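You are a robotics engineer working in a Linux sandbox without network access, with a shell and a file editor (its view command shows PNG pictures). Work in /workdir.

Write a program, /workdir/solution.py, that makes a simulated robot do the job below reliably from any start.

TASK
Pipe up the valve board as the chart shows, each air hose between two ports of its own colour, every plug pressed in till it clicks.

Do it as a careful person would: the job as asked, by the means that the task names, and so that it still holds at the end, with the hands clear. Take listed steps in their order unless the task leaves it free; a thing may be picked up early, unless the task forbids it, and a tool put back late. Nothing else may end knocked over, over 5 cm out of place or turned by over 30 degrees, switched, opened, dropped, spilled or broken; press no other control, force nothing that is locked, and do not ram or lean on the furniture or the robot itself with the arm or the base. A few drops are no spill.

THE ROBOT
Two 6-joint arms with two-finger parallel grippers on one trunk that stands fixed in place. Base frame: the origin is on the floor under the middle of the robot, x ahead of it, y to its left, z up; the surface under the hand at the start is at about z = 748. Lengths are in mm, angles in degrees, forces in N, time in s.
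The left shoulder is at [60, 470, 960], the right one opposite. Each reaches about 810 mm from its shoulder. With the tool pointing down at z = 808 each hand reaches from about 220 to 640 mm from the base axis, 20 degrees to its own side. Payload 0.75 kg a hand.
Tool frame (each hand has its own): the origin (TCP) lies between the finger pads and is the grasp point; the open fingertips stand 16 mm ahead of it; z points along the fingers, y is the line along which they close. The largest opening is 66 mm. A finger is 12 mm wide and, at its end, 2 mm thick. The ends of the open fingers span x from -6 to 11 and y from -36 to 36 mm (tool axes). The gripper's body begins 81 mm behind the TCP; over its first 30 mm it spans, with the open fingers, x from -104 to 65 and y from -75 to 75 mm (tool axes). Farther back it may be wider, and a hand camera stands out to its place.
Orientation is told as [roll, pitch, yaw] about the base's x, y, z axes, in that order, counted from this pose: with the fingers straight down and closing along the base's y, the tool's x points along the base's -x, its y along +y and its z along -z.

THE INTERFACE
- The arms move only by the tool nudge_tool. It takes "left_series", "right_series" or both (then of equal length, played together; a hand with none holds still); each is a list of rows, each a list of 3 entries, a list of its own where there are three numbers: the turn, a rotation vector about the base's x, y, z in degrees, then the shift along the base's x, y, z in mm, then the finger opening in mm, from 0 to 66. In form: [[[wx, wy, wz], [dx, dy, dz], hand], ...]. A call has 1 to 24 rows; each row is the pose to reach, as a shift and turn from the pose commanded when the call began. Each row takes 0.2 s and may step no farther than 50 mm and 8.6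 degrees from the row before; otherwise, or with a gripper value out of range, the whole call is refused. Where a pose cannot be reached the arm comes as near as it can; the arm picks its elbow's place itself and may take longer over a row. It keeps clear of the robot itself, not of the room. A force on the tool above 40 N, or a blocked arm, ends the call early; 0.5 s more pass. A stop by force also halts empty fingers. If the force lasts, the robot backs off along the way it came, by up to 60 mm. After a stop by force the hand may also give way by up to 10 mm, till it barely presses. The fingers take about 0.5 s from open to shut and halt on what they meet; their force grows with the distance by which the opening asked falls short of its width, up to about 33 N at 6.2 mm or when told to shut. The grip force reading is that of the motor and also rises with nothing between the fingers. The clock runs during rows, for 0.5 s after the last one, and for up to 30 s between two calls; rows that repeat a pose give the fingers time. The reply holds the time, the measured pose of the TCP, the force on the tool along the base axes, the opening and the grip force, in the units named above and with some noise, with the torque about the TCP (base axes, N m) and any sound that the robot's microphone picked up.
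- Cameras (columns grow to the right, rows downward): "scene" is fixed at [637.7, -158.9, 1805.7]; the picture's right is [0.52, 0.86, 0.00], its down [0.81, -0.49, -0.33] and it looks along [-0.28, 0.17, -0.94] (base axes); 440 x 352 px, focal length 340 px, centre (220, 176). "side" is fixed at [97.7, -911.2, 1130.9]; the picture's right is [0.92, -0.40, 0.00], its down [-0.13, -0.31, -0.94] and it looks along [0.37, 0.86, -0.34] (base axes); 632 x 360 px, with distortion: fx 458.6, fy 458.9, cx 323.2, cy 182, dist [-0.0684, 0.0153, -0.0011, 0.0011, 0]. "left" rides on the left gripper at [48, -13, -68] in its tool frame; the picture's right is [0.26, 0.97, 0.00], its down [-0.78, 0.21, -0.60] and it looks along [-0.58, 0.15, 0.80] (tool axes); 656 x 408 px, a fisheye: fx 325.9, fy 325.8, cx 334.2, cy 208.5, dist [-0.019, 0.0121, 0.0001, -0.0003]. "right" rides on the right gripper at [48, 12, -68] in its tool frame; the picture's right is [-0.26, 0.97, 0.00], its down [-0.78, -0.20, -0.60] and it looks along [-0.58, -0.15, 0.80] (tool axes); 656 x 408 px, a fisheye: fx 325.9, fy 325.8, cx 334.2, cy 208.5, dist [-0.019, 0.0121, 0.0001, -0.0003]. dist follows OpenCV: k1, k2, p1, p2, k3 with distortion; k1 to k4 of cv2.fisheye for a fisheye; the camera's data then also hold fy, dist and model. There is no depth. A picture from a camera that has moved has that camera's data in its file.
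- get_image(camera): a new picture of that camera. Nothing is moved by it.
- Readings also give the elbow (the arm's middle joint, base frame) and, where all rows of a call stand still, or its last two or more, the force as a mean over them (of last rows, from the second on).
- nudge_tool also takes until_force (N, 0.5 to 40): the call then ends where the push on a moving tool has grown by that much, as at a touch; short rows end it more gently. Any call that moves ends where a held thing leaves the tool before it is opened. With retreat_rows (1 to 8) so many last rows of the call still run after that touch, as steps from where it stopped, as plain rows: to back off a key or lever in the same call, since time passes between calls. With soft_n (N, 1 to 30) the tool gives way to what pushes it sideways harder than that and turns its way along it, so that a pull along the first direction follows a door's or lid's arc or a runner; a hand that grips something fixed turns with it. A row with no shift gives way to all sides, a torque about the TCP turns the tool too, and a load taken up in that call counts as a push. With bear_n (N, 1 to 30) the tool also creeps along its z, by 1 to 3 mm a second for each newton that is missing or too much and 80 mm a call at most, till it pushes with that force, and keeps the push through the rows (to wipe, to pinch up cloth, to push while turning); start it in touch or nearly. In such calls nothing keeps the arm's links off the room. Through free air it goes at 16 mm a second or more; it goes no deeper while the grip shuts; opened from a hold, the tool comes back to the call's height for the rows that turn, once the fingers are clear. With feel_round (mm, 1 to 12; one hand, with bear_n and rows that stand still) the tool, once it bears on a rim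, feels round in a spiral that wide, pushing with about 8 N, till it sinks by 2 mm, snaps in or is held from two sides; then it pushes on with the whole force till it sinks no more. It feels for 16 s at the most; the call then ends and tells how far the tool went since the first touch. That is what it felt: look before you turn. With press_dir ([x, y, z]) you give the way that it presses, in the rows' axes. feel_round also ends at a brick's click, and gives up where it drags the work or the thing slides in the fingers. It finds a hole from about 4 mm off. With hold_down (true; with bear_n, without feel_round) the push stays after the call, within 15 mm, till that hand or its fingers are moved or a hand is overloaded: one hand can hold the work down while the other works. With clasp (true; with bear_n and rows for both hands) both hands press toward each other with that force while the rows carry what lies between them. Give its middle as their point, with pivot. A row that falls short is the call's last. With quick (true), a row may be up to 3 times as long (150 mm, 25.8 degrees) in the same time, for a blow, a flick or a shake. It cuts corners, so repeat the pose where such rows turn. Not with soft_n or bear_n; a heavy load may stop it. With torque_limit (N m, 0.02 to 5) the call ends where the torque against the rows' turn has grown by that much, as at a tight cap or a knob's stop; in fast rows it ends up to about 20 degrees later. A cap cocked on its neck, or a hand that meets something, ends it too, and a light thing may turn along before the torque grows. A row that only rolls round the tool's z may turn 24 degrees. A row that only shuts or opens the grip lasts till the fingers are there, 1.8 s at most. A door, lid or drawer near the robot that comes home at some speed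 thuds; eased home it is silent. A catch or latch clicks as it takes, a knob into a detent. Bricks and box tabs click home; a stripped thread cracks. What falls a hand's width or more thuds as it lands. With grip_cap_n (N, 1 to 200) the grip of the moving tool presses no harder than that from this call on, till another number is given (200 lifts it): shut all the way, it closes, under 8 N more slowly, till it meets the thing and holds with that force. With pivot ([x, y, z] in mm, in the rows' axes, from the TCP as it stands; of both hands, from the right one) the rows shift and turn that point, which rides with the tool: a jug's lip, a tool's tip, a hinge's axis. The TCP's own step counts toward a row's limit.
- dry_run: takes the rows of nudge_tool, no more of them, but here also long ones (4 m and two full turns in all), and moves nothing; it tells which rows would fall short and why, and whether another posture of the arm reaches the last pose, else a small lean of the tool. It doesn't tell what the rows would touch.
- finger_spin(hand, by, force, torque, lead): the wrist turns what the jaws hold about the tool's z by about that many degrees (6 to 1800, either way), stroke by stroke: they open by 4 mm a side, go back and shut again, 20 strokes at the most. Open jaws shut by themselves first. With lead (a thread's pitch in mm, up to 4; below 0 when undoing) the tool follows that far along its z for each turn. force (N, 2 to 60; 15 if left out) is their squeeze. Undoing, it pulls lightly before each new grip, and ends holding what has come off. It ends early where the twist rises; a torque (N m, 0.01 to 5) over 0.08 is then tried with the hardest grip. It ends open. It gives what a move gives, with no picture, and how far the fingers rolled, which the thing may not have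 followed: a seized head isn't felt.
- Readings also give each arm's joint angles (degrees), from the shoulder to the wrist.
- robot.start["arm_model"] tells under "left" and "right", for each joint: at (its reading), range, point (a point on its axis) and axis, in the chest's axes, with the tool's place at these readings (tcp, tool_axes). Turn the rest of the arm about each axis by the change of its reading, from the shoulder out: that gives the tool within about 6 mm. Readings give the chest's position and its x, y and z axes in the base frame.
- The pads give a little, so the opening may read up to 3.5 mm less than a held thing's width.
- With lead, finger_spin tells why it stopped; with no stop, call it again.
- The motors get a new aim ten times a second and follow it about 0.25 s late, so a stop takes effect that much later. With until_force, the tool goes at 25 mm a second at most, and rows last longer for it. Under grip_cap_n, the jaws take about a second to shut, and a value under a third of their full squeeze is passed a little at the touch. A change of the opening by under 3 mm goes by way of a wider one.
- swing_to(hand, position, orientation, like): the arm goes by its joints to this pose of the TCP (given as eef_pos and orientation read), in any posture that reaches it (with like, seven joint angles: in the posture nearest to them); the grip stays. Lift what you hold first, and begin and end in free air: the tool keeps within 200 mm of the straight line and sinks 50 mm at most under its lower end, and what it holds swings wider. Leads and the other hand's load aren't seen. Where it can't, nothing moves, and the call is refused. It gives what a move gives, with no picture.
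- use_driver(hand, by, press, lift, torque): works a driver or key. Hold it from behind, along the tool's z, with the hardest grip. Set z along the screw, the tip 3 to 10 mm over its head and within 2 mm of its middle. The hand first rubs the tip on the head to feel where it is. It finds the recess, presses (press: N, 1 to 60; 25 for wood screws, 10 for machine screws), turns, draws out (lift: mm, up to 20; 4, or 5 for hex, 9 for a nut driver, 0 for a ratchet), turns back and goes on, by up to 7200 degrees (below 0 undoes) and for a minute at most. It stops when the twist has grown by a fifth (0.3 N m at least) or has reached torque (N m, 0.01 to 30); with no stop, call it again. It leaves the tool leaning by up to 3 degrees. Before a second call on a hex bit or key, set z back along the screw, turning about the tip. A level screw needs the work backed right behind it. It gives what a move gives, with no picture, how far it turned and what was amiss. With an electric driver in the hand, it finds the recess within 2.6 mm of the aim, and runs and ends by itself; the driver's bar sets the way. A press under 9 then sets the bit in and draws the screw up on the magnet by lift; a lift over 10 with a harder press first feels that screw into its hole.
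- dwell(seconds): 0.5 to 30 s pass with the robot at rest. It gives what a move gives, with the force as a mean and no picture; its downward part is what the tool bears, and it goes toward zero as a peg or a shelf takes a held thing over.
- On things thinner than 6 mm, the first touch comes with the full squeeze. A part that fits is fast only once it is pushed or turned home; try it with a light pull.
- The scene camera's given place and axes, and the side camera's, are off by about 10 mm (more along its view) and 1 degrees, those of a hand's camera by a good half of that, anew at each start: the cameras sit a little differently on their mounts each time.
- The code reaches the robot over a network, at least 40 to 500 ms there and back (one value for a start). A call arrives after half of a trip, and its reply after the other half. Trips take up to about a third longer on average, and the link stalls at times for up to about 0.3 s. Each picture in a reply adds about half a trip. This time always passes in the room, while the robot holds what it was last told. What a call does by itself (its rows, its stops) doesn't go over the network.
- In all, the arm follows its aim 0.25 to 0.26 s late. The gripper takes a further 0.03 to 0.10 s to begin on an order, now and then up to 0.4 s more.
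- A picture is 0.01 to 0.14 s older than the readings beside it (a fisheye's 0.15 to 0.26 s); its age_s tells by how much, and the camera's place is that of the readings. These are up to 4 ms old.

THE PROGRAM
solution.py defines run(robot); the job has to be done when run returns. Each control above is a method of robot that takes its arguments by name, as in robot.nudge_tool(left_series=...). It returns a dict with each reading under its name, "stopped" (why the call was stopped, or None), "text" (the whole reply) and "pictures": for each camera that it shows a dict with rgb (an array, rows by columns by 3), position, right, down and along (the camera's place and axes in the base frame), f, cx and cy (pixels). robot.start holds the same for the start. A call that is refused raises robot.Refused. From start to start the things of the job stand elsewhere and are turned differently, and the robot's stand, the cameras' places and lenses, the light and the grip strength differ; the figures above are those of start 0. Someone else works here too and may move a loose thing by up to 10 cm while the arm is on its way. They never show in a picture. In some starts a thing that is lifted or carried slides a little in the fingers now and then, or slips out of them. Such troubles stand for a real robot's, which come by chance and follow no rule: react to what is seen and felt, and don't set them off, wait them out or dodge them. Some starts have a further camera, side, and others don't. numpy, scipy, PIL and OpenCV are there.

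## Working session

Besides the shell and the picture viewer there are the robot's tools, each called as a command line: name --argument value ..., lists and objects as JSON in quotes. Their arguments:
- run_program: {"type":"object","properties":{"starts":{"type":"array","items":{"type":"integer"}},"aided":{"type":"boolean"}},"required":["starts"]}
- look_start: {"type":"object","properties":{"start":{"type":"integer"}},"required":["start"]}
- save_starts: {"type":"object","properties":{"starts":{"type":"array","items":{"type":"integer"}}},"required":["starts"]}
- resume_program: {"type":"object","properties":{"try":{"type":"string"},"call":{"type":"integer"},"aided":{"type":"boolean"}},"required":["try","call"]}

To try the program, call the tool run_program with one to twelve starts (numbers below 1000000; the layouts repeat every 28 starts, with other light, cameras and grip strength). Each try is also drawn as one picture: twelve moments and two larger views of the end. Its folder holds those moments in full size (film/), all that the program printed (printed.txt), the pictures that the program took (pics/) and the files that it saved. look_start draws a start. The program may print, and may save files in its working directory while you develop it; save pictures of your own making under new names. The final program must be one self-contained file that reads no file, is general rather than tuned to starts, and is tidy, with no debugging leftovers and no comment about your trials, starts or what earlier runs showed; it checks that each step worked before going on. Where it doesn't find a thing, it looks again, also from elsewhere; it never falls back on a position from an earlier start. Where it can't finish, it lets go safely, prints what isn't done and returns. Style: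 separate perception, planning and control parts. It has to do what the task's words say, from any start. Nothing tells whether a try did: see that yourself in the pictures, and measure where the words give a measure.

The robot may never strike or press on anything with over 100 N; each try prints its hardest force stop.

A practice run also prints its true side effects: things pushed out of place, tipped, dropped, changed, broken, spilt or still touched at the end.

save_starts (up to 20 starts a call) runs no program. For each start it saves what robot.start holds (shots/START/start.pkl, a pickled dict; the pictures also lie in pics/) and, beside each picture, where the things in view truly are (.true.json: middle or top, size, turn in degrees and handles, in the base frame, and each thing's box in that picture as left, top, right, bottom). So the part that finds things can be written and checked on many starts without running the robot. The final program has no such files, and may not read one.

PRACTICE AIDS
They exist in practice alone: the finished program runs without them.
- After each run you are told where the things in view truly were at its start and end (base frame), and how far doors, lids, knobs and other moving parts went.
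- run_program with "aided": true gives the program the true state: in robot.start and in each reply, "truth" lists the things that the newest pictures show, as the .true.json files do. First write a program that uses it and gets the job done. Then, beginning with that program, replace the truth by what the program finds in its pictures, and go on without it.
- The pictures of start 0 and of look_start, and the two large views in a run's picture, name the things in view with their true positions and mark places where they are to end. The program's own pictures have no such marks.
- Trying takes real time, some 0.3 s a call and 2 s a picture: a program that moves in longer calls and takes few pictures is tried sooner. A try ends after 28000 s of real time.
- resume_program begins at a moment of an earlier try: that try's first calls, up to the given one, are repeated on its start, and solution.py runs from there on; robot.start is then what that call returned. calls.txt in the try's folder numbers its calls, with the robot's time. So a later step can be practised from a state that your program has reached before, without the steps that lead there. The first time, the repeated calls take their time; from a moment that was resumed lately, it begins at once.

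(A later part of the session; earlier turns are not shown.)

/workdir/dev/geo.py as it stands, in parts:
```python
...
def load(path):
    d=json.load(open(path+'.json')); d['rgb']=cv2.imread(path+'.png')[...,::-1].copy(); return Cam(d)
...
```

run_program --starts '[119,121,123,124,125,126,131,132,134,135,136,137]' --aided true

```text
start 119: the program ran to its end; ended at 1219 s after 609 calls; force stops 0; side effects: none; picture: runs/020_start119/film.png
truly, at the start (base frame, mm): red air hose middle [291.0, 318.0, 746.0]; red hose plug middle [280.0, 200.0, 746.0], turned 4.0 degrees; red hose plug middle [298.0, 202.0, 746.0], turned -13.0 degrees; blue air hose middle [350.0, 308.0, 747.0]; blue hose plug middle [366.0, 191.0, 747.0], turned 19.0 degrees; blue hose plug middle [408.0, 202.0, 746.0], turned 19.0 degrees; yellow air hose middle [391.0, -415.0, 744.0]; yellow hose plug middle [322.0, -317.0, 746.0], turned 24.0 degrees; yellow hose plug middle [364.0, -298.0, 746.0], turned 24.0 degrees; blue air hose middle [519.0, -425.0, 748.0]; blue hose plug middle [403.0, -382.0, 753.0], turned 51.0 degrees; blue hose plug middle [465.0, -310.0, 750.0], turned 39.0 degrees; yellow air hose middle [457.0, 333.0, 744.0]; yellow hose plug middle [465.0, 213.0, 746.0], turned 15.0 degrees; yellow hose plug middle [510.0, 225.0, 746.0], turned 15.0 degrees; blue air hose middle [604.0, 331.0, 744.0]
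truly, at the end (base frame, mm): red air hose middle [428.0, 79.0, 899.0]; red hose plug middle [335.0, 55.0, 803.0], turned 72.0 degrees; red hose plug middle [533.0, 82.0, 803.0], turned 118.0 degrees; blue air hose middle [476.0, -118.0, 917.0]; blue hose plug middle [533.0, -138.0, 803.0], turned 129.0 degrees; blue hose plug middle [418.0, -87.0, 803.0], turned 171.0 degrees; yellow air hose middle [485.0, -162.0, 916.0]; yellow hose plug middle [533.0, -182.0, 803.0], turned 119.0 degrees; yellow hose plug middle [418.0, -163.0, 803.0], turned -3.0 degrees; blue air hose middle [434.0, 8.0, 906.0]; blue hose plug middle [533.0, 39.0, 803.0], turned 108.0 degrees; blue hose plug middle [335.0, -47.0, 803.0], turned 50.0 degrees; yellow air hose middle [476.0, -43.0, 916.0]; yellow hose plug middle [418.0, 17.0, 803.0], turned -160.0 degrees; yellow hose plug middle [533.0, -94.0, 803.0], turned -54.0 degrees; blue air hose middle [514.0, 23.0, 868.0]
All 7 hoses are plugged in as the chart shows.

start 121: the program ran to its end; ended at 1309 s after 655 calls; force stops 0; side effects: none; picture: runs/020_start121/film.png
truly, at the start (base frame, mm): red air hose middle [296.0, 286.0, 744.0]; red hose plug middle [286.0, 167.0, 746.0], turned 6.0 degrees; red hose plug middle [331.0, 171.0, 746.0], turned 6.0 degrees; blue air hose middle [376.0, 297.0, 745.0]; blue hose plug middle [369.0, 178.0, 746.0], turned 6.0 degrees; blue hose plug middle [387.0, 183.0, 747.0], turned -13.0 degrees; yellow air hose middle [334.0, -435.0, 745.0]; yellow hose plug middle [293.0, -328.0, 748.0], turned -142.0 degrees; yellow hose plug middle [330.0, -320.0, 746.0], turned 175.0 degrees; blue air hose middle [409.0, -390.0, 745.0]; blue hose plug middle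 [422.0, -269.0, 746.0], turned -17.0 degrees; blue hose plug middle [467.0, -286.0, 746.0], turned -18.0 degrees; yellow air hose middle [426.0, 309.0, 746.0]; yellow hose plug middle [502.0, 219.0, 746.0], turned 54.0 degrees; yellow hose plug middle [535.0, 254.0, 746.0], turned 52.0 degrees; blue air hose middle [549.0, 308.0, 744.0]
truly, at the end (base frame, mm): red air hose middle [429.0, 78.0, 900.0]; red hose plug middle [335.0, 55.0, 803.0], turned 79.0 degrees; red hose plug middle [532.0, 82.0, 803.0], turned 112.0 degrees; blue air hose middle [431.0, -7.0, 909.0]; blue hose plug middle [533.0, 38.0, 803.0], turned 130.0 degrees; blue hose plug middle [335.0, -47.0, 803.0], turned -158.0 degrees; yellow air hose middle [496.0, -28.0, 871.0]; yellow hose plug middle [532.0, -94.0, 803.0], turned -70.0 degrees; yellow hose plug middle [418.0, 17.0, 803.0], turned 153.0 degrees; blue air hose middle [490.0, -89.0, 912.0]; blue hose plug middle [533.0, -138.0, 803.0], turned 119.0 degrees; blue hose plug middle [418.0, -87.0, 803.0], turned 6.0 degrees; yellow air hose middle [423.0, -45.0, 897.0]; yellow hose plug middle [335.0, -123.0, 803.0], turned 30.0 degrees; yellow hose plug middle [533.0, -6.0, 803.0], turned 90.0 degrees; blue air hose middle [503.0, 9.0, 867.0]
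Trying again: the yellow hose doesn't hang free.
All 7 hoses are plugged in as the chart shows.

start 123: the program ran to its end; ended at 1453 s after 637 calls; force stops 0; side effects: none; picture: runs/020_start123/film.png
truly, at the start (base frame, mm): red air hose middle [315.0, 249.0, 744.0]; red hose plug middle [311.0, 129.0, 746.0], turned 9.0 degrees; red hose plug middle [357.0, 137.0, 746.0], turned 9.0 degrees; blue air hose middle [438.0, 269.0, 744.0]; blue hose plug middle [410.0, 152.0, 746.0], turned -2.0 degrees; blue hose plug middle [456.0, 151.0, 746.0], turned -2.0 degrees; yellow air hose middle [287.0, -463.0, 743.0]; yellow hose plug middle [304.0, -344.0, 746.0], turned -19.0 degrees; yellow hose plug middle [347.0, -360.0, 746.0], turned -19.0 degrees; blue air hose middle [463.0, -449.0, 744.0]; blue hose plug middle [450.0, -328.0, 746.0], turned -3.0 degrees; blue hose plug middle [488.0, -335.0, 746.0], turned 0.0 degrees; yellow air hose middle [516.0, 246.0, 744.0]; yellow hose plug middle [511.0, 126.0, 746.0], turned 8.0 degrees; yellow hose plug middle [556.0, 133.0, 746.0], turned 8.0 degrees; blue air hose middle [685.0, 246.0, 744.0]
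truly, at the end (base frame, mm): red air hose middle [479.0, 30.0, 900.0]; red hose plug middle [385.0, 5.0, 803.0], turned 58.0 degrees; red hose plug middle [583.0, 32.0, 803.0], turned 114.0 degrees; blue air hose middle [518.0, -34.0, 911.0]; blue hose plug middle [468.0, 43.0, 803.0], turned 161.0 degrees; blue hose plug middle [583.0, -100.0, 803.0], turned -73.0 degrees; yellow air hose middle [494.0, -138.0, 873.0]; yellow hose plug middle [385.0, -173.0, 803.0], turned 161.0 degrees; yellow hose plug middle [582.0, -56.0, 803.0], turned 84.0 degrees; blue air hose middle [517.0, -172.0, 910.0]; blue hose plug middle [468.0, -137.0, 803.0], turned 169.0 degrees; blue hose plug middle [583.0, -188.0, 803.0], turned 120.0 degrees; yellow air hose middle [525.0, -95.0, 913.0]; yellow hose plug middle [583.0, -144.0, 803.0], turned 123.0 degrees; yellow hose plug middle [468.0, -33.0, 803.0], turned -170.0 degrees; blue air hose middle [493.0, -68.0, 906.0]
All 7 hoses are plugged in as the chart shows.

start 124: the program ran to its end; ended at 1365 s after 638 calls; force stops 0; side effects: none; picture: runs/020_start124/film.png
truly, at the start (base frame, mm): red air hose middle [293.0, 305.0, 744.0]; red hose plug middle [274.0, 187.0, 746.0], turned 2.0 degrees; red hose plug middle [320.0, 188.0, 746.0], turned 2.0 degrees; blue air hose middle [397.0, 300.0, 744.0]; blue hose plug middle [372.0, 183.0, 746.0], turned -1.0 degrees; blue hose plug middle [417.0, 182.0, 746.0], turned -1.0 degrees; yellow air hose middle [354.0, -410.0, 744.0]; yellow hose plug middle [275.0, -320.0, 746.0], turned 30.0 degrees; yellow hose plug middle [314.0, -296.0, 746.0], turned 30.0 degrees; blue air hose middle [462.0, -407.0, 744.0]; blue hose plug middle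 [426.0, -293.0, 746.0], turned 8.0 degrees; blue hose plug middle [457.0, -289.0, 746.0], turned 12.0 degrees; yellow air hose middle [499.0, 334.0, 744.0]; yellow hose plug middle [471.0, 217.0, 746.0], turned -3.0 degrees; yellow hose plug middle [517.0, 215.0, 746.0], turned -3.0 degrees; blue air hose middle [605.0, 250.0, 744.0]
truly, at the end (base frame, mm): red air hose middle [431.0, 70.0, 900.0]; red hose plug middle [336.0, 55.0, 803.0], turned 87.0 degrees; red hose plug middle [532.0, 82.0, 803.0], turned 120.0 degrees; blue air hose middle [513.0, 22.0, 865.0]; blue hose plug middle [418.0, 93.0, 803.0], turned 124.0 degrees; blue hose plug middle [533.0, -50.0, 803.0], turned -86.0 degrees; yellow air hose middle [445.0, -78.0, 904.0]; yellow hose plug middle [335.0, -123.0, 803.0], turned 19.0 degrees; yellow hose plug middle [532.0, -6.0, 803.0], turned -32.0 degrees; blue air hose middle [470.0, -115.0, 912.0]; blue hose plug middle [418.0, -87.0, 803.0], turned -173.0 degrees; blue hose plug middle [533.0, -138.0, 803.0], turned 117.0 degrees; yellow air hose middle [464.0, -58.0, 905.0]; yellow hose plug middle [533.0, -94.0, 803.0], turned 137.0 degrees; yellow hose plug middle [418.0, 17.0, 803.0], turned -132.0 degrees; blue air hose middle [444.0, -22.0, 904.0]
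All 7 hoses are plugged in as the chart shows.

start 125: the program ran to its end; ended at 1253 s after 634 calls; force stops 0; side effects: none; picture: runs/020_start125/film.png
truly, at the start (base frame, mm): red air hose middle [323.0, 243.0, 744.0]; red hose plug middle [285.0, 129.0, 746.0], turned -7.0 degrees; red hose plug middle [331.0, 123.0, 746.0], turned -7.0 degrees; blue air hose middle [401.0, 294.0, 744.0]; blue hose plug middle [365.0, 180.0, 746.0], turned -6.0 degrees; blue hose plug middle [411.0, 175.0, 746.0], turned -6.0 degrees; yellow air hose middle [328.0, -566.0, 744.0]; yellow hose plug middle [286.0, -455.0, 746.0], turned 10.0 degrees; yellow hose plug middle [320.0, -448.0, 746.0], turned 15.0 degrees; blue air hose middle [397.0, -510.0, 744.0]; blue hose plug middle [405.0, -391.0, 746.0], turned -16.0 degrees; blue hose plug middle [449.0, -401.0, 746.0], turned -15.0 degrees; yellow air hose middle [474.0, 272.0, 744.0]; yellow hose plug middle [447.0, 155.0, 746.0], turned -2.0 degrees; yellow hose plug middle [493.0, 153.0, 746.0], turned -2.0 degrees; blue air hose middle [633.0, 251.0, 744.0]
truly, at the end (base frame, mm): red air hose middle [429.0, 23.0, 900.0]; red hose plug middle [335.0, 5.0, 803.0], turned 69.0 degrees; red hose plug middle [533.0, 32.0, 803.0], turned 122.0 degrees; blue air hose middle [467.0, -45.0, 908.0]; blue hose plug middle [418.0, 42.0, 803.0], turned 134.0 degrees; blue hose plug middle [533.0, -100.0, 803.0], turned -93.0 degrees; yellow air hose middle [447.0, -127.0, 904.0]; yellow hose plug middle [335.0, -173.0, 803.0], turned 19.0 degrees; yellow hose plug middle [533.0, -56.0, 803.0], turned -46.0 degrees; blue air hose middle [472.0, -181.0, 904.0]; blue hose plug middle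 [419.0, -137.0, 803.0], turned 152.0 degrees; blue hose plug middle [533.0, -188.0, 803.0], turned 119.0 degrees; yellow air hose middle [468.0, -91.0, 915.0]; yellow hose plug middle [418.0, -33.0, 803.0], turned -170.0 degrees; yellow hose plug middle [533.0, -144.0, 803.0], turned -51.0 degrees; blue air hose middle [425.0, -42.0, 900.0]
Clicked in, but not seen afterwards: the plugs in SHUTTLE B.
All 7 hoses are plugged in as the chart shows.

start 126: the program ran to its end; ended at 1336 s after 643 calls; force stops 0; side effects: none; picture: runs/020_start126/film.png
truly, at the start (base frame, mm): red air hose middle [309.0, 338.0, 744.0]; red hose plug middle [277.0, 223.0, 746.0], turned -5.0 degrees; red hose plug middle [323.0, 219.0, 746.0], turned -5.0 degrees; blue air hose middle [416.0, 302.0, 744.0]; blue hose plug middle [363.0, 195.0, 746.0], turned -15.0 degrees; blue hose plug middle [408.0, 183.0, 746.0], turned -15.0 degrees; yellow air hose middle [261.0, -425.0, 744.0]; yellow hose plug middle [279.0, -306.0, 746.0], turned -20.0 degrees; yellow hose plug middle [323.0, -322.0, 746.0], turned -20.0 degrees; blue air hose middle [357.0, -398.0, 744.0]; blue hose plug middle [389.0, -282.0, 746.0], turned -27.0 degrees; blue hose plug middle [430.0, -303.0, 746.0], turned -27.0 degrees; yellow air hose middle [501.0, 346.0, 744.0]; yellow hose plug middle [469.0, 230.0, 746.0], turned -4.0 degrees; yellow hose plug middle [515.0, 227.0, 746.0], turned -4.0 degrees; blue air hose middle [585.0, 321.0, 744.0]
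truly, at the end (base frame, mm): red air hose middle [428.0, 79.0, 899.0]; red hose plug middle [335.0, 55.0, 803.0], turned 62.0 degrees; red hose plug middle [533.0, 82.0, 803.0], turned 121.0 degrees; blue air hose middle [427.0, 3.0, 899.0]; blue hose plug middle [335.0, -47.0, 803.0], turned 78.0 degrees; blue hose plug middle [532.0, 38.0, 803.0], turned 118.0 degrees; yellow air hose middle [470.0, -192.0, 906.0]; yellow hose plug middle [418.0, -163.0, 803.0], turned 143.0 degrees; yellow hose plug middle [533.0, -182.0, 803.0], turned 126.0 degrees; blue air hose middle [473.0, -113.0, 912.0]; blue hose plug middle [418.0, -87.0, 803.0], turned 174.0 degrees; blue hose plug middle [533.0, -138.0, 803.0], turned 118.0 degrees; yellow air hose middle [468.0, -40.0, 915.0]; yellow hose plug middle [418.0, 17.0, 803.0], turned -158.0 degrees; yellow hose plug middle [533.0, -94.0, 803.0], turned -45.0 degrees; blue air hose middle [465.0, 13.0, 909.0]
All 7 hoses are plugged in as the chart shows.

start 131: the program ran to its end; ended at 1597 s after 781 calls; force stops 0; side effects: none; picture: runs/020_start131/film.png
truly, at the start (base frame, mm): red air hose middle [304.0, 235.0, 744.0]; red hose plug middle [326.0, 117.0, 746.0], turned 21.0 degrees; red hose plug middle [369.0, 134.0, 746.0], turned 21.0 degrees; blue air hose middle [423.0, 299.0, 744.0]; blue hose plug middle [413.0, 180.0, 746.0], turned 7.0 degrees; blue hose plug middle [459.0, 185.0, 746.0], turned 6.0 degrees; yellow air hose middle [303.0, -439.0, 744.0]; yellow hose plug middle [322.0, -321.0, 746.0], turned -20.0 degrees; yellow hose plug middle [365.0, -337.0, 746.0], turned -20.0 degrees; blue air hose middle [459.0, -500.0, 749.0]; blue hose plug middle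 [432.0, -386.0, 747.0], turned -166.0 degrees; blue hose plug middle [504.0, -392.0, 747.0], turned 151.0 degrees; yellow air hose middle [551.0, 284.0, 744.0]; yellow hose plug middle [509.0, 169.0, 746.0], turned -11.0 degrees; yellow hose plug middle [548.0, 168.0, 746.0], turned -14.0 degrees; blue air hose middle [668.0, 317.0, 746.0]
truly, at the end (base frame, mm): red air hose middle [485.0, 15.0, 909.0]; red hose plug middle [385.0, 5.0, 803.0], turned 32.0 degrees; red hose plug middle [583.0, 32.0, 803.0], turned -23.0 degrees; blue air hose middle [535.0, -34.0, 909.0]; blue hose plug middle [468.0, 43.0, 803.0], turned 134.0 degrees; blue hose plug middle [583.0, -100.0, 803.0], turned -70.0 degrees; yellow air hose middle [465.0, -81.0, 870.0]; yellow hose plug middle [583.0, -56.0, 803.0], turned 123.0 degrees; yellow hose plug middle [385.0, -173.0, 803.0], turned 30.0 degrees; blue air hose middle [541.0, -145.0, 911.0]; blue hose plug middle [468.0, -137.0, 803.0], turned 159.0 degrees; blue hose plug middle [583.0, -188.0, 803.0], turned -89.0 degrees; yellow air hose middle [541.0, -74.0, 912.0]; yellow hose plug middle [468.0, -33.0, 803.0], turned -158.0 degrees; yellow hose plug middle [583.0, -144.0, 803.0], turned -58.0 degrees; blue air hose middle [485.0, -39.0, 904.0]
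Trying again: the left hand missed the blue hose.
Trying again: the blue hose came up tangled.
All 7 hoses are plugged in as the chart shows.

start 132: the program ran to its end; ended at 1938 s after 767 calls; force stops 0; side effects: none; picture: runs/020_start132/film.png
truly, at the start (base frame, mm): red air hose middle [244.0, 279.0, 744.0]; red hose plug middle [254.0, 159.0, 746.0], turned 16.0 degrees; red hose plug middle [298.0, 172.0, 746.0], turned 16.0 degrees; blue air hose middle [349.0, 334.0, 745.0]; blue hose plug middle [369.0, 220.0, 746.0], turned 19.0 degrees; blue hose plug middle [341.0, 221.0, 747.0], turned -22.0 degrees; yellow air hose middle [268.0, -392.0, 744.0]; yellow hose plug middle [248.0, -274.0, 746.0], turned -2.0 degrees; yellow hose plug middle [294.0, -275.0, 746.0], turned -2.0 degrees; blue air hose middle [421.0, -409.0, 744.0]; blue hose plug middle [403.0, -291.0, 746.0], turned -2.0 degrees; blue hose plug middle [449.0, -293.0, 746.0], turned -2.0 degrees; yellow air hose middle [462.0, 278.0, 744.0]; yellow hose plug middle [451.0, 160.0, 746.0], turned 4.0 degrees; yellow hose plug middle [475.0, 161.0, 746.0], turned -4.0 degrees; blue air hose middle [676.0, 309.0, 744.0]
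truly, at the end (base frame, mm): red air hose middle [431.0, 70.0, 903.0]; red hose plug middle [336.0, 55.0, 803.0], turned 70.0 degrees; red hose plug middle [533.0, 82.0, 803.0], turned 90.0 degrees; blue air hose middle [457.0, 7.0, 907.0]; blue hose plug middle [533.0, -50.0, 803.0], turned 136.0 degrees; blue hose plug middle [418.0, 93.0, 803.0], turned 125.0 degrees; yellow air hose middle [436.0, -50.0, 898.0]; yellow hose plug middle [533.0, -6.0, 803.0], turned 103.0 degrees; yellow hose plug middle [335.0, -123.0, 803.0], turned 12.0 degrees; blue air hose middle [488.0, -95.0, 914.0]; blue hose plug middle [533.0, -138.0, 803.0], turned 114.0 degrees; blue hose plug middle [418.0, -87.0, 803.0], turned 7.0 degrees; yellow air hose middle [475.0, -47.0, 912.0]; yellow hose plug middle [533.0, -94.0, 803.0], turned 126.0 degrees; yellow hose plug middle [418.0, 17.0, 803.0], turned -160.0 degrees; blue air hose middle [442.0, -18.0, 905.0]
Trying again: the blue hose came up tangled.
Trying again: the right hand lost its hold.
All 7 hoses are plugged in as the chart shows.

start 134: the program ran to its end; ended at 2417 s after 1124 calls; force stops 0; side effects: none; picture: runs/020_start134/film.png
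truly, at the start (base frame, mm): red air hose middle [256.0, 333.0, 744.0]; red hose plug middle [256.0, 213.0, 746.0], turned 11.0 degrees; red hose plug middle [301.0, 222.0, 746.0], turned 11.0 degrees; blue air hose middle [378.0, 292.0, 744.0]; blue hose plug middle [343.0, 177.0, 746.0], turned -6.0 degrees; blue hose plug middle [389.0, 173.0, 746.0], turned -6.0 degrees; yellow air hose middle [307.0, -386.0, 744.0]; yellow hose plug middle [302.0, -266.0, 746.0], turned -9.0 degrees; yellow hose plug middle [348.0, -273.0, 746.0], turned -9.0 degrees; blue air hose middle [474.0, -401.0, 744.0]; blue hose plug middle [420.0, -294.0, 746.0], turned 15.0 degrees; blue hose plug middle [464.0, -281.0, 746.0], turned 15.0 degrees; yellow air hose middle [474.0, 321.0, 744.0]; yellow hose plug middle [440.0, 206.0, 746.0], turned -6.0 degrees; yellow hose plug middle [486.0, 202.0, 746.0], turned -6.0 degrees; blue air hose middle [577.0, 352.0, 744.0]
truly, at the end (base frame, mm): red air hose middle [430.0, 75.0, 899.0]; red hose plug middle [336.0, 55.0, 803.0], turned 77.0 degrees; red hose plug middle [532.0, 82.0, 803.0], turned 111.0 degrees; blue air hose middle [429.0, -11.0, 895.0]; blue hose plug middle [335.0, -47.0, 803.0], turned 74.0 degrees; blue hose plug middle [533.0, 38.0, 804.0], turned 109.0 degrees; yellow air hose middle [470.0, -195.0, 904.0]; yellow hose plug middle [418.0, -163.0, 803.0], turned 156.0 degrees; yellow hose plug middle [533.0, -182.0, 803.0], turned 118.0 degrees; blue air hose middle [473.0, -114.0, 911.0]; blue hose plug middle [418.0, -87.0, 803.0], turned 161.0 degrees; blue hose plug middle [533.0, -138.0, 803.0], turned 119.0 degrees; yellow air hose middle [471.0, -51.0, 911.0]; yellow hose plug middle [533.0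, -94.0, 803.0], turned 120.0 degrees; yellow hose plug middle [418.0, 17.0, 803.0], turned -170.0 degrees; blue air hose middle [456.0, 3.0, 903.0]
Trying again: no hose is to be had.
Trying again: no hose is to be had.
Trying again: no hose is to be had.
Trying again: that yellow plug isn't loose.
Trying again: no hose is to be had.
Trying again: no hose is to be had.
Trying again: the yellow plug isn't where it was.
Trying again: no hose is to be had.
Trying again: no hose is to be had.
Trying again: the plug didn't click into 1B.
Trying again: the plug didn't click into 1B.
Trying again: the plug didn't click into 1B.
Trying again: the plug didn't click into 1B.
Trying again: the plug didn't click into 1B.
Trying again: the plug didn't click into 1B.
Not done: the yellow hose from 1B to SHUTTLE B.

start 135: the program ran to its end; ended at 1394 s after 692 calls; force stops 0; side effects: none; picture: runs/020_start135/film.png
truly, at the start (base frame, mm): red air hose middle [267.0, 396.0, 744.0]; red hose plug middle [296.0, 279.0, 746.0], turned 25.0 degrees; red hose plug middle [338.0, 298.0, 746.0], turned 25.0 degrees; blue air hose middle [392.0, 351.0, 744.0]; blue hose plug middle [382.0, 231.0, 746.0], turned 6.0 degrees; blue hose plug middle [427.0, 236.0, 746.0], turned 6.0 degrees; yellow air hose middle [279.0, -356.0, 744.0]; yellow hose plug middle [278.0, -236.0, 746.0], turned -11.0 degrees; yellow hose plug middle [323.0, -245.0, 746.0], turned -11.0 degrees; blue air hose middle [482.0, -377.0, 744.0]; blue hose plug middle [416.0, -277.0, 746.0], turned 23.0 degrees; blue hose plug middle [458.0, -259.0, 746.0], turned 23.0 degrees; yellow air hose middle [512.0, 376.0, 744.0]; yellow hose plug middle [470.0, 263.0, 746.0],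 turned -10.0 degrees; yellow hose plug middle [515.0, 256.0, 746.0], turned -10.0 degrees; blue air hose middle [586.0, 341.0, 744.0]
truly, at the end (base frame, mm): red air hose middle [429.0, 126.0, 897.0]; red hose plug middle [335.0, 105.0, 803.0], turned 92.0 degrees; red hose plug middle [532.0, 132.0, 803.0], turned 90.0 degrees; blue air hose middle [455.0, 57.0, 906.0]; blue hose plug middle [533.0, 0.0, 803.0], turned 133.0 degrees; blue hose plug middle [418.0, 143.0, 803.0], turned 129.0 degrees; yellow air hose middle [452.0, -36.0, 898.0]; yellow hose plug middle [335.0, -73.0, 803.0], turned 50.0 degrees; yellow hose plug middle [533.0, 44.0, 803.0], turned -117.0 degrees; blue air hose middle [470.0, -44.0, 915.0]; blue hose plug middle [533.0, -88.0, 803.0], turned 118.0 degrees; blue hose plug middle [418.0, -37.0, 803.0], turned 41.0 degrees; yellow air hose middle [461.0, 21.0, 907.0]; yellow hose plug middle [418.0, 67.0, 803.0], turned -153.0 degrees; yellow hose plug middle [533.0, -44.0, 803.0], turned -35.0 degrees; blue air hose middle [439.0, 30.0, 906.0]
Trying again: the plug has turned in the right hand.
All 7 hoses are plugged in as the chart shows.

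start 136: the program ran to its end; ended at 1475 s after 651 calls; force stops 0; side effects: none; picture: runs/020_start136/film.png
truly, at the start (base frame, mm): red air hose middle [327.0, 235.0, 744.0]; red hose plug middle [322.0, 116.0, 746.0], turned 8.0 degrees; red hose plug middle [367.0, 122.0, 746.0], turned 8.0 degrees; blue air hose middle [443.0, 247.0, 744.0]; blue hose plug middle [407.0, 133.0, 746.0], turned -7.0 degrees; blue hose plug middle [453.0, 127.0, 746.0], turned -7.0 degrees; yellow air hose middle [308.0, -438.0, 744.0]; yellow hose plug middle [314.0, -319.0, 746.0], turned -14.0 degrees; yellow hose plug middle [359.0, -330.0, 746.0], turned -14.0 degrees; blue air hose middle [475.0, -502.0, 744.0]; blue hose plug middle [457.0, -384.0, 746.0], turned -2.0 degrees; blue hose plug middle [503.0, -385.0, 746.0], turned -2.0 degrees; yellow air hose middle [528.0, 298.0, 744.0]; yellow hose plug middle [499.0, 181.0, 746.0], turned -3.0 degrees; yellow hose plug middle [545.0, 179.0, 746.0], turned -3.0 degrees; blue air hose middle [680.0, 254.0, 744.0]
truly, at the end (base frame, mm): red air hose middle [480.0, 30.0, 897.0]; red hose plug middle [386.0, 5.0, 803.0], turned 86.0 degrees; red hose plug middle [583.0, 32.0, 803.0], turned 124.0 degrees; blue air hose middle [522.0, -31.0, 912.0]; blue hose plug middle [468.0, 43.0, 803.0], turned 134.0 degrees; blue hose plug middle [583.0, -100.0, 803.0], turned -75.0 degrees; yellow air hose middle [523.0, -87.0, 910.0]; yellow hose plug middle [468.0, -33.0, 803.0], turned 162.0 degrees; yellow hose plug middle [583.0, -144.0, 803.0], turned 111.0 degrees; blue air hose middle [538.0, -146.0, 914.0]; blue hose plug middle [583.0, -188.0, 803.0], turned 118.0 degrees;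 blue hose plug middle [468.0, -137.0, 803.0], turned -1.0 degrees; yellow air hose middle [493.0, -130.0, 903.0]; yellow hose plug middle [583.0, -56.0, 803.0], turned 156.0 degrees; yellow hose plug middle [386.0, -173.0, 803.0], turned -145.0 degrees; blue air hose middle [496.0, -63.0, 906.0]
All 7 hoses are plugged in as the chart shows.

start 137: the program ran to its end; ended at 1296 s after 660 calls; force stops 0; side effects: none; picture: runs/020_start137/film.png
truly, at the start (base frame, mm): red air hose middle [336.0, 228.0, 751.0]; red hose plug middle [271.0, 133.0, 747.0], turned 121.0 degrees; red hose plug middle [295.0, 121.0, 746.0], turned 167.0 degrees; blue air hose middle [341.0, 238.0, 747.0]; blue hose plug middle [432.0, 164.0, 747.0], turned -138.0 degrees; blue hose plug middle [443.0, 188.0, 748.0], turned -97.0 degrees; yellow air hose middle [357.0, -449.0, 744.0]; yellow hose plug middle [333.0, -331.0, 746.0], turned 1.0 degrees; yellow hose plug middle [379.0, -331.0, 746.0], turned 1.0 degrees; blue air hose middle [448.0, -494.0, 745.0]; blue hose plug middle [417.0, -377.0, 746.0], turned 4.0 degrees; blue hose plug middle [462.0, -377.0, 747.0], turned -2.0 degrees; yellow air hose middle [510.0, 279.0, 744.0]; yellow hose plug middle [471.0, 165.0, 746.0], turned -8.0 degrees; yellow hose plug middle [517.0, 159.0, 746.0], turned -8.0 degrees; blue air hose middle [627.0, 258.0, 744.0]
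truly, at the end (base frame, mm): red air hose middle [434.0, 23.0, 900.0]; red hose plug middle [532.0, 32.0, 803.0], turned -59.0 degrees; red hose plug middle [336.0, 5.0, 803.0], turned -91.0 degrees; blue air hose middle [436.0, -58.0, 908.0]; blue hose plug middle [335.0, -97.0, 803.0], turned 16.0 degrees; blue hose plug middle [533.0, -12.0, 803.0], turned -45.0 degrees; yellow air hose middle [486.0, -202.0, 903.0]; yellow hose plug middle [533.0, -232.0, 803.0], turned 117.0 degrees; yellow hose plug middle [418.0, -213.0, 803.0], turned -158.0 degrees; blue air hose middle [486.0, -156.0, 916.0]; blue hose plug middle [533.0, -188.0, 803.0], turned 119.0 degrees; blue hose plug middle [418.0, -137.0, 803.0], turned 11.0 degrees; yellow air hose middle [458.0, -98.0, 912.0]; yellow hose plug middle [418.0, -33.0, 803.0], turned -158.0 degrees; yellow hose plug middle [533.0, -144.0, 803.0], turned -56.0 degrees; blue air hose middle [495.0, -49.0, 880.0]
Trying again: the yellow hose came up tangled.
All 7 hoses are plugged in as the chart shows.
```

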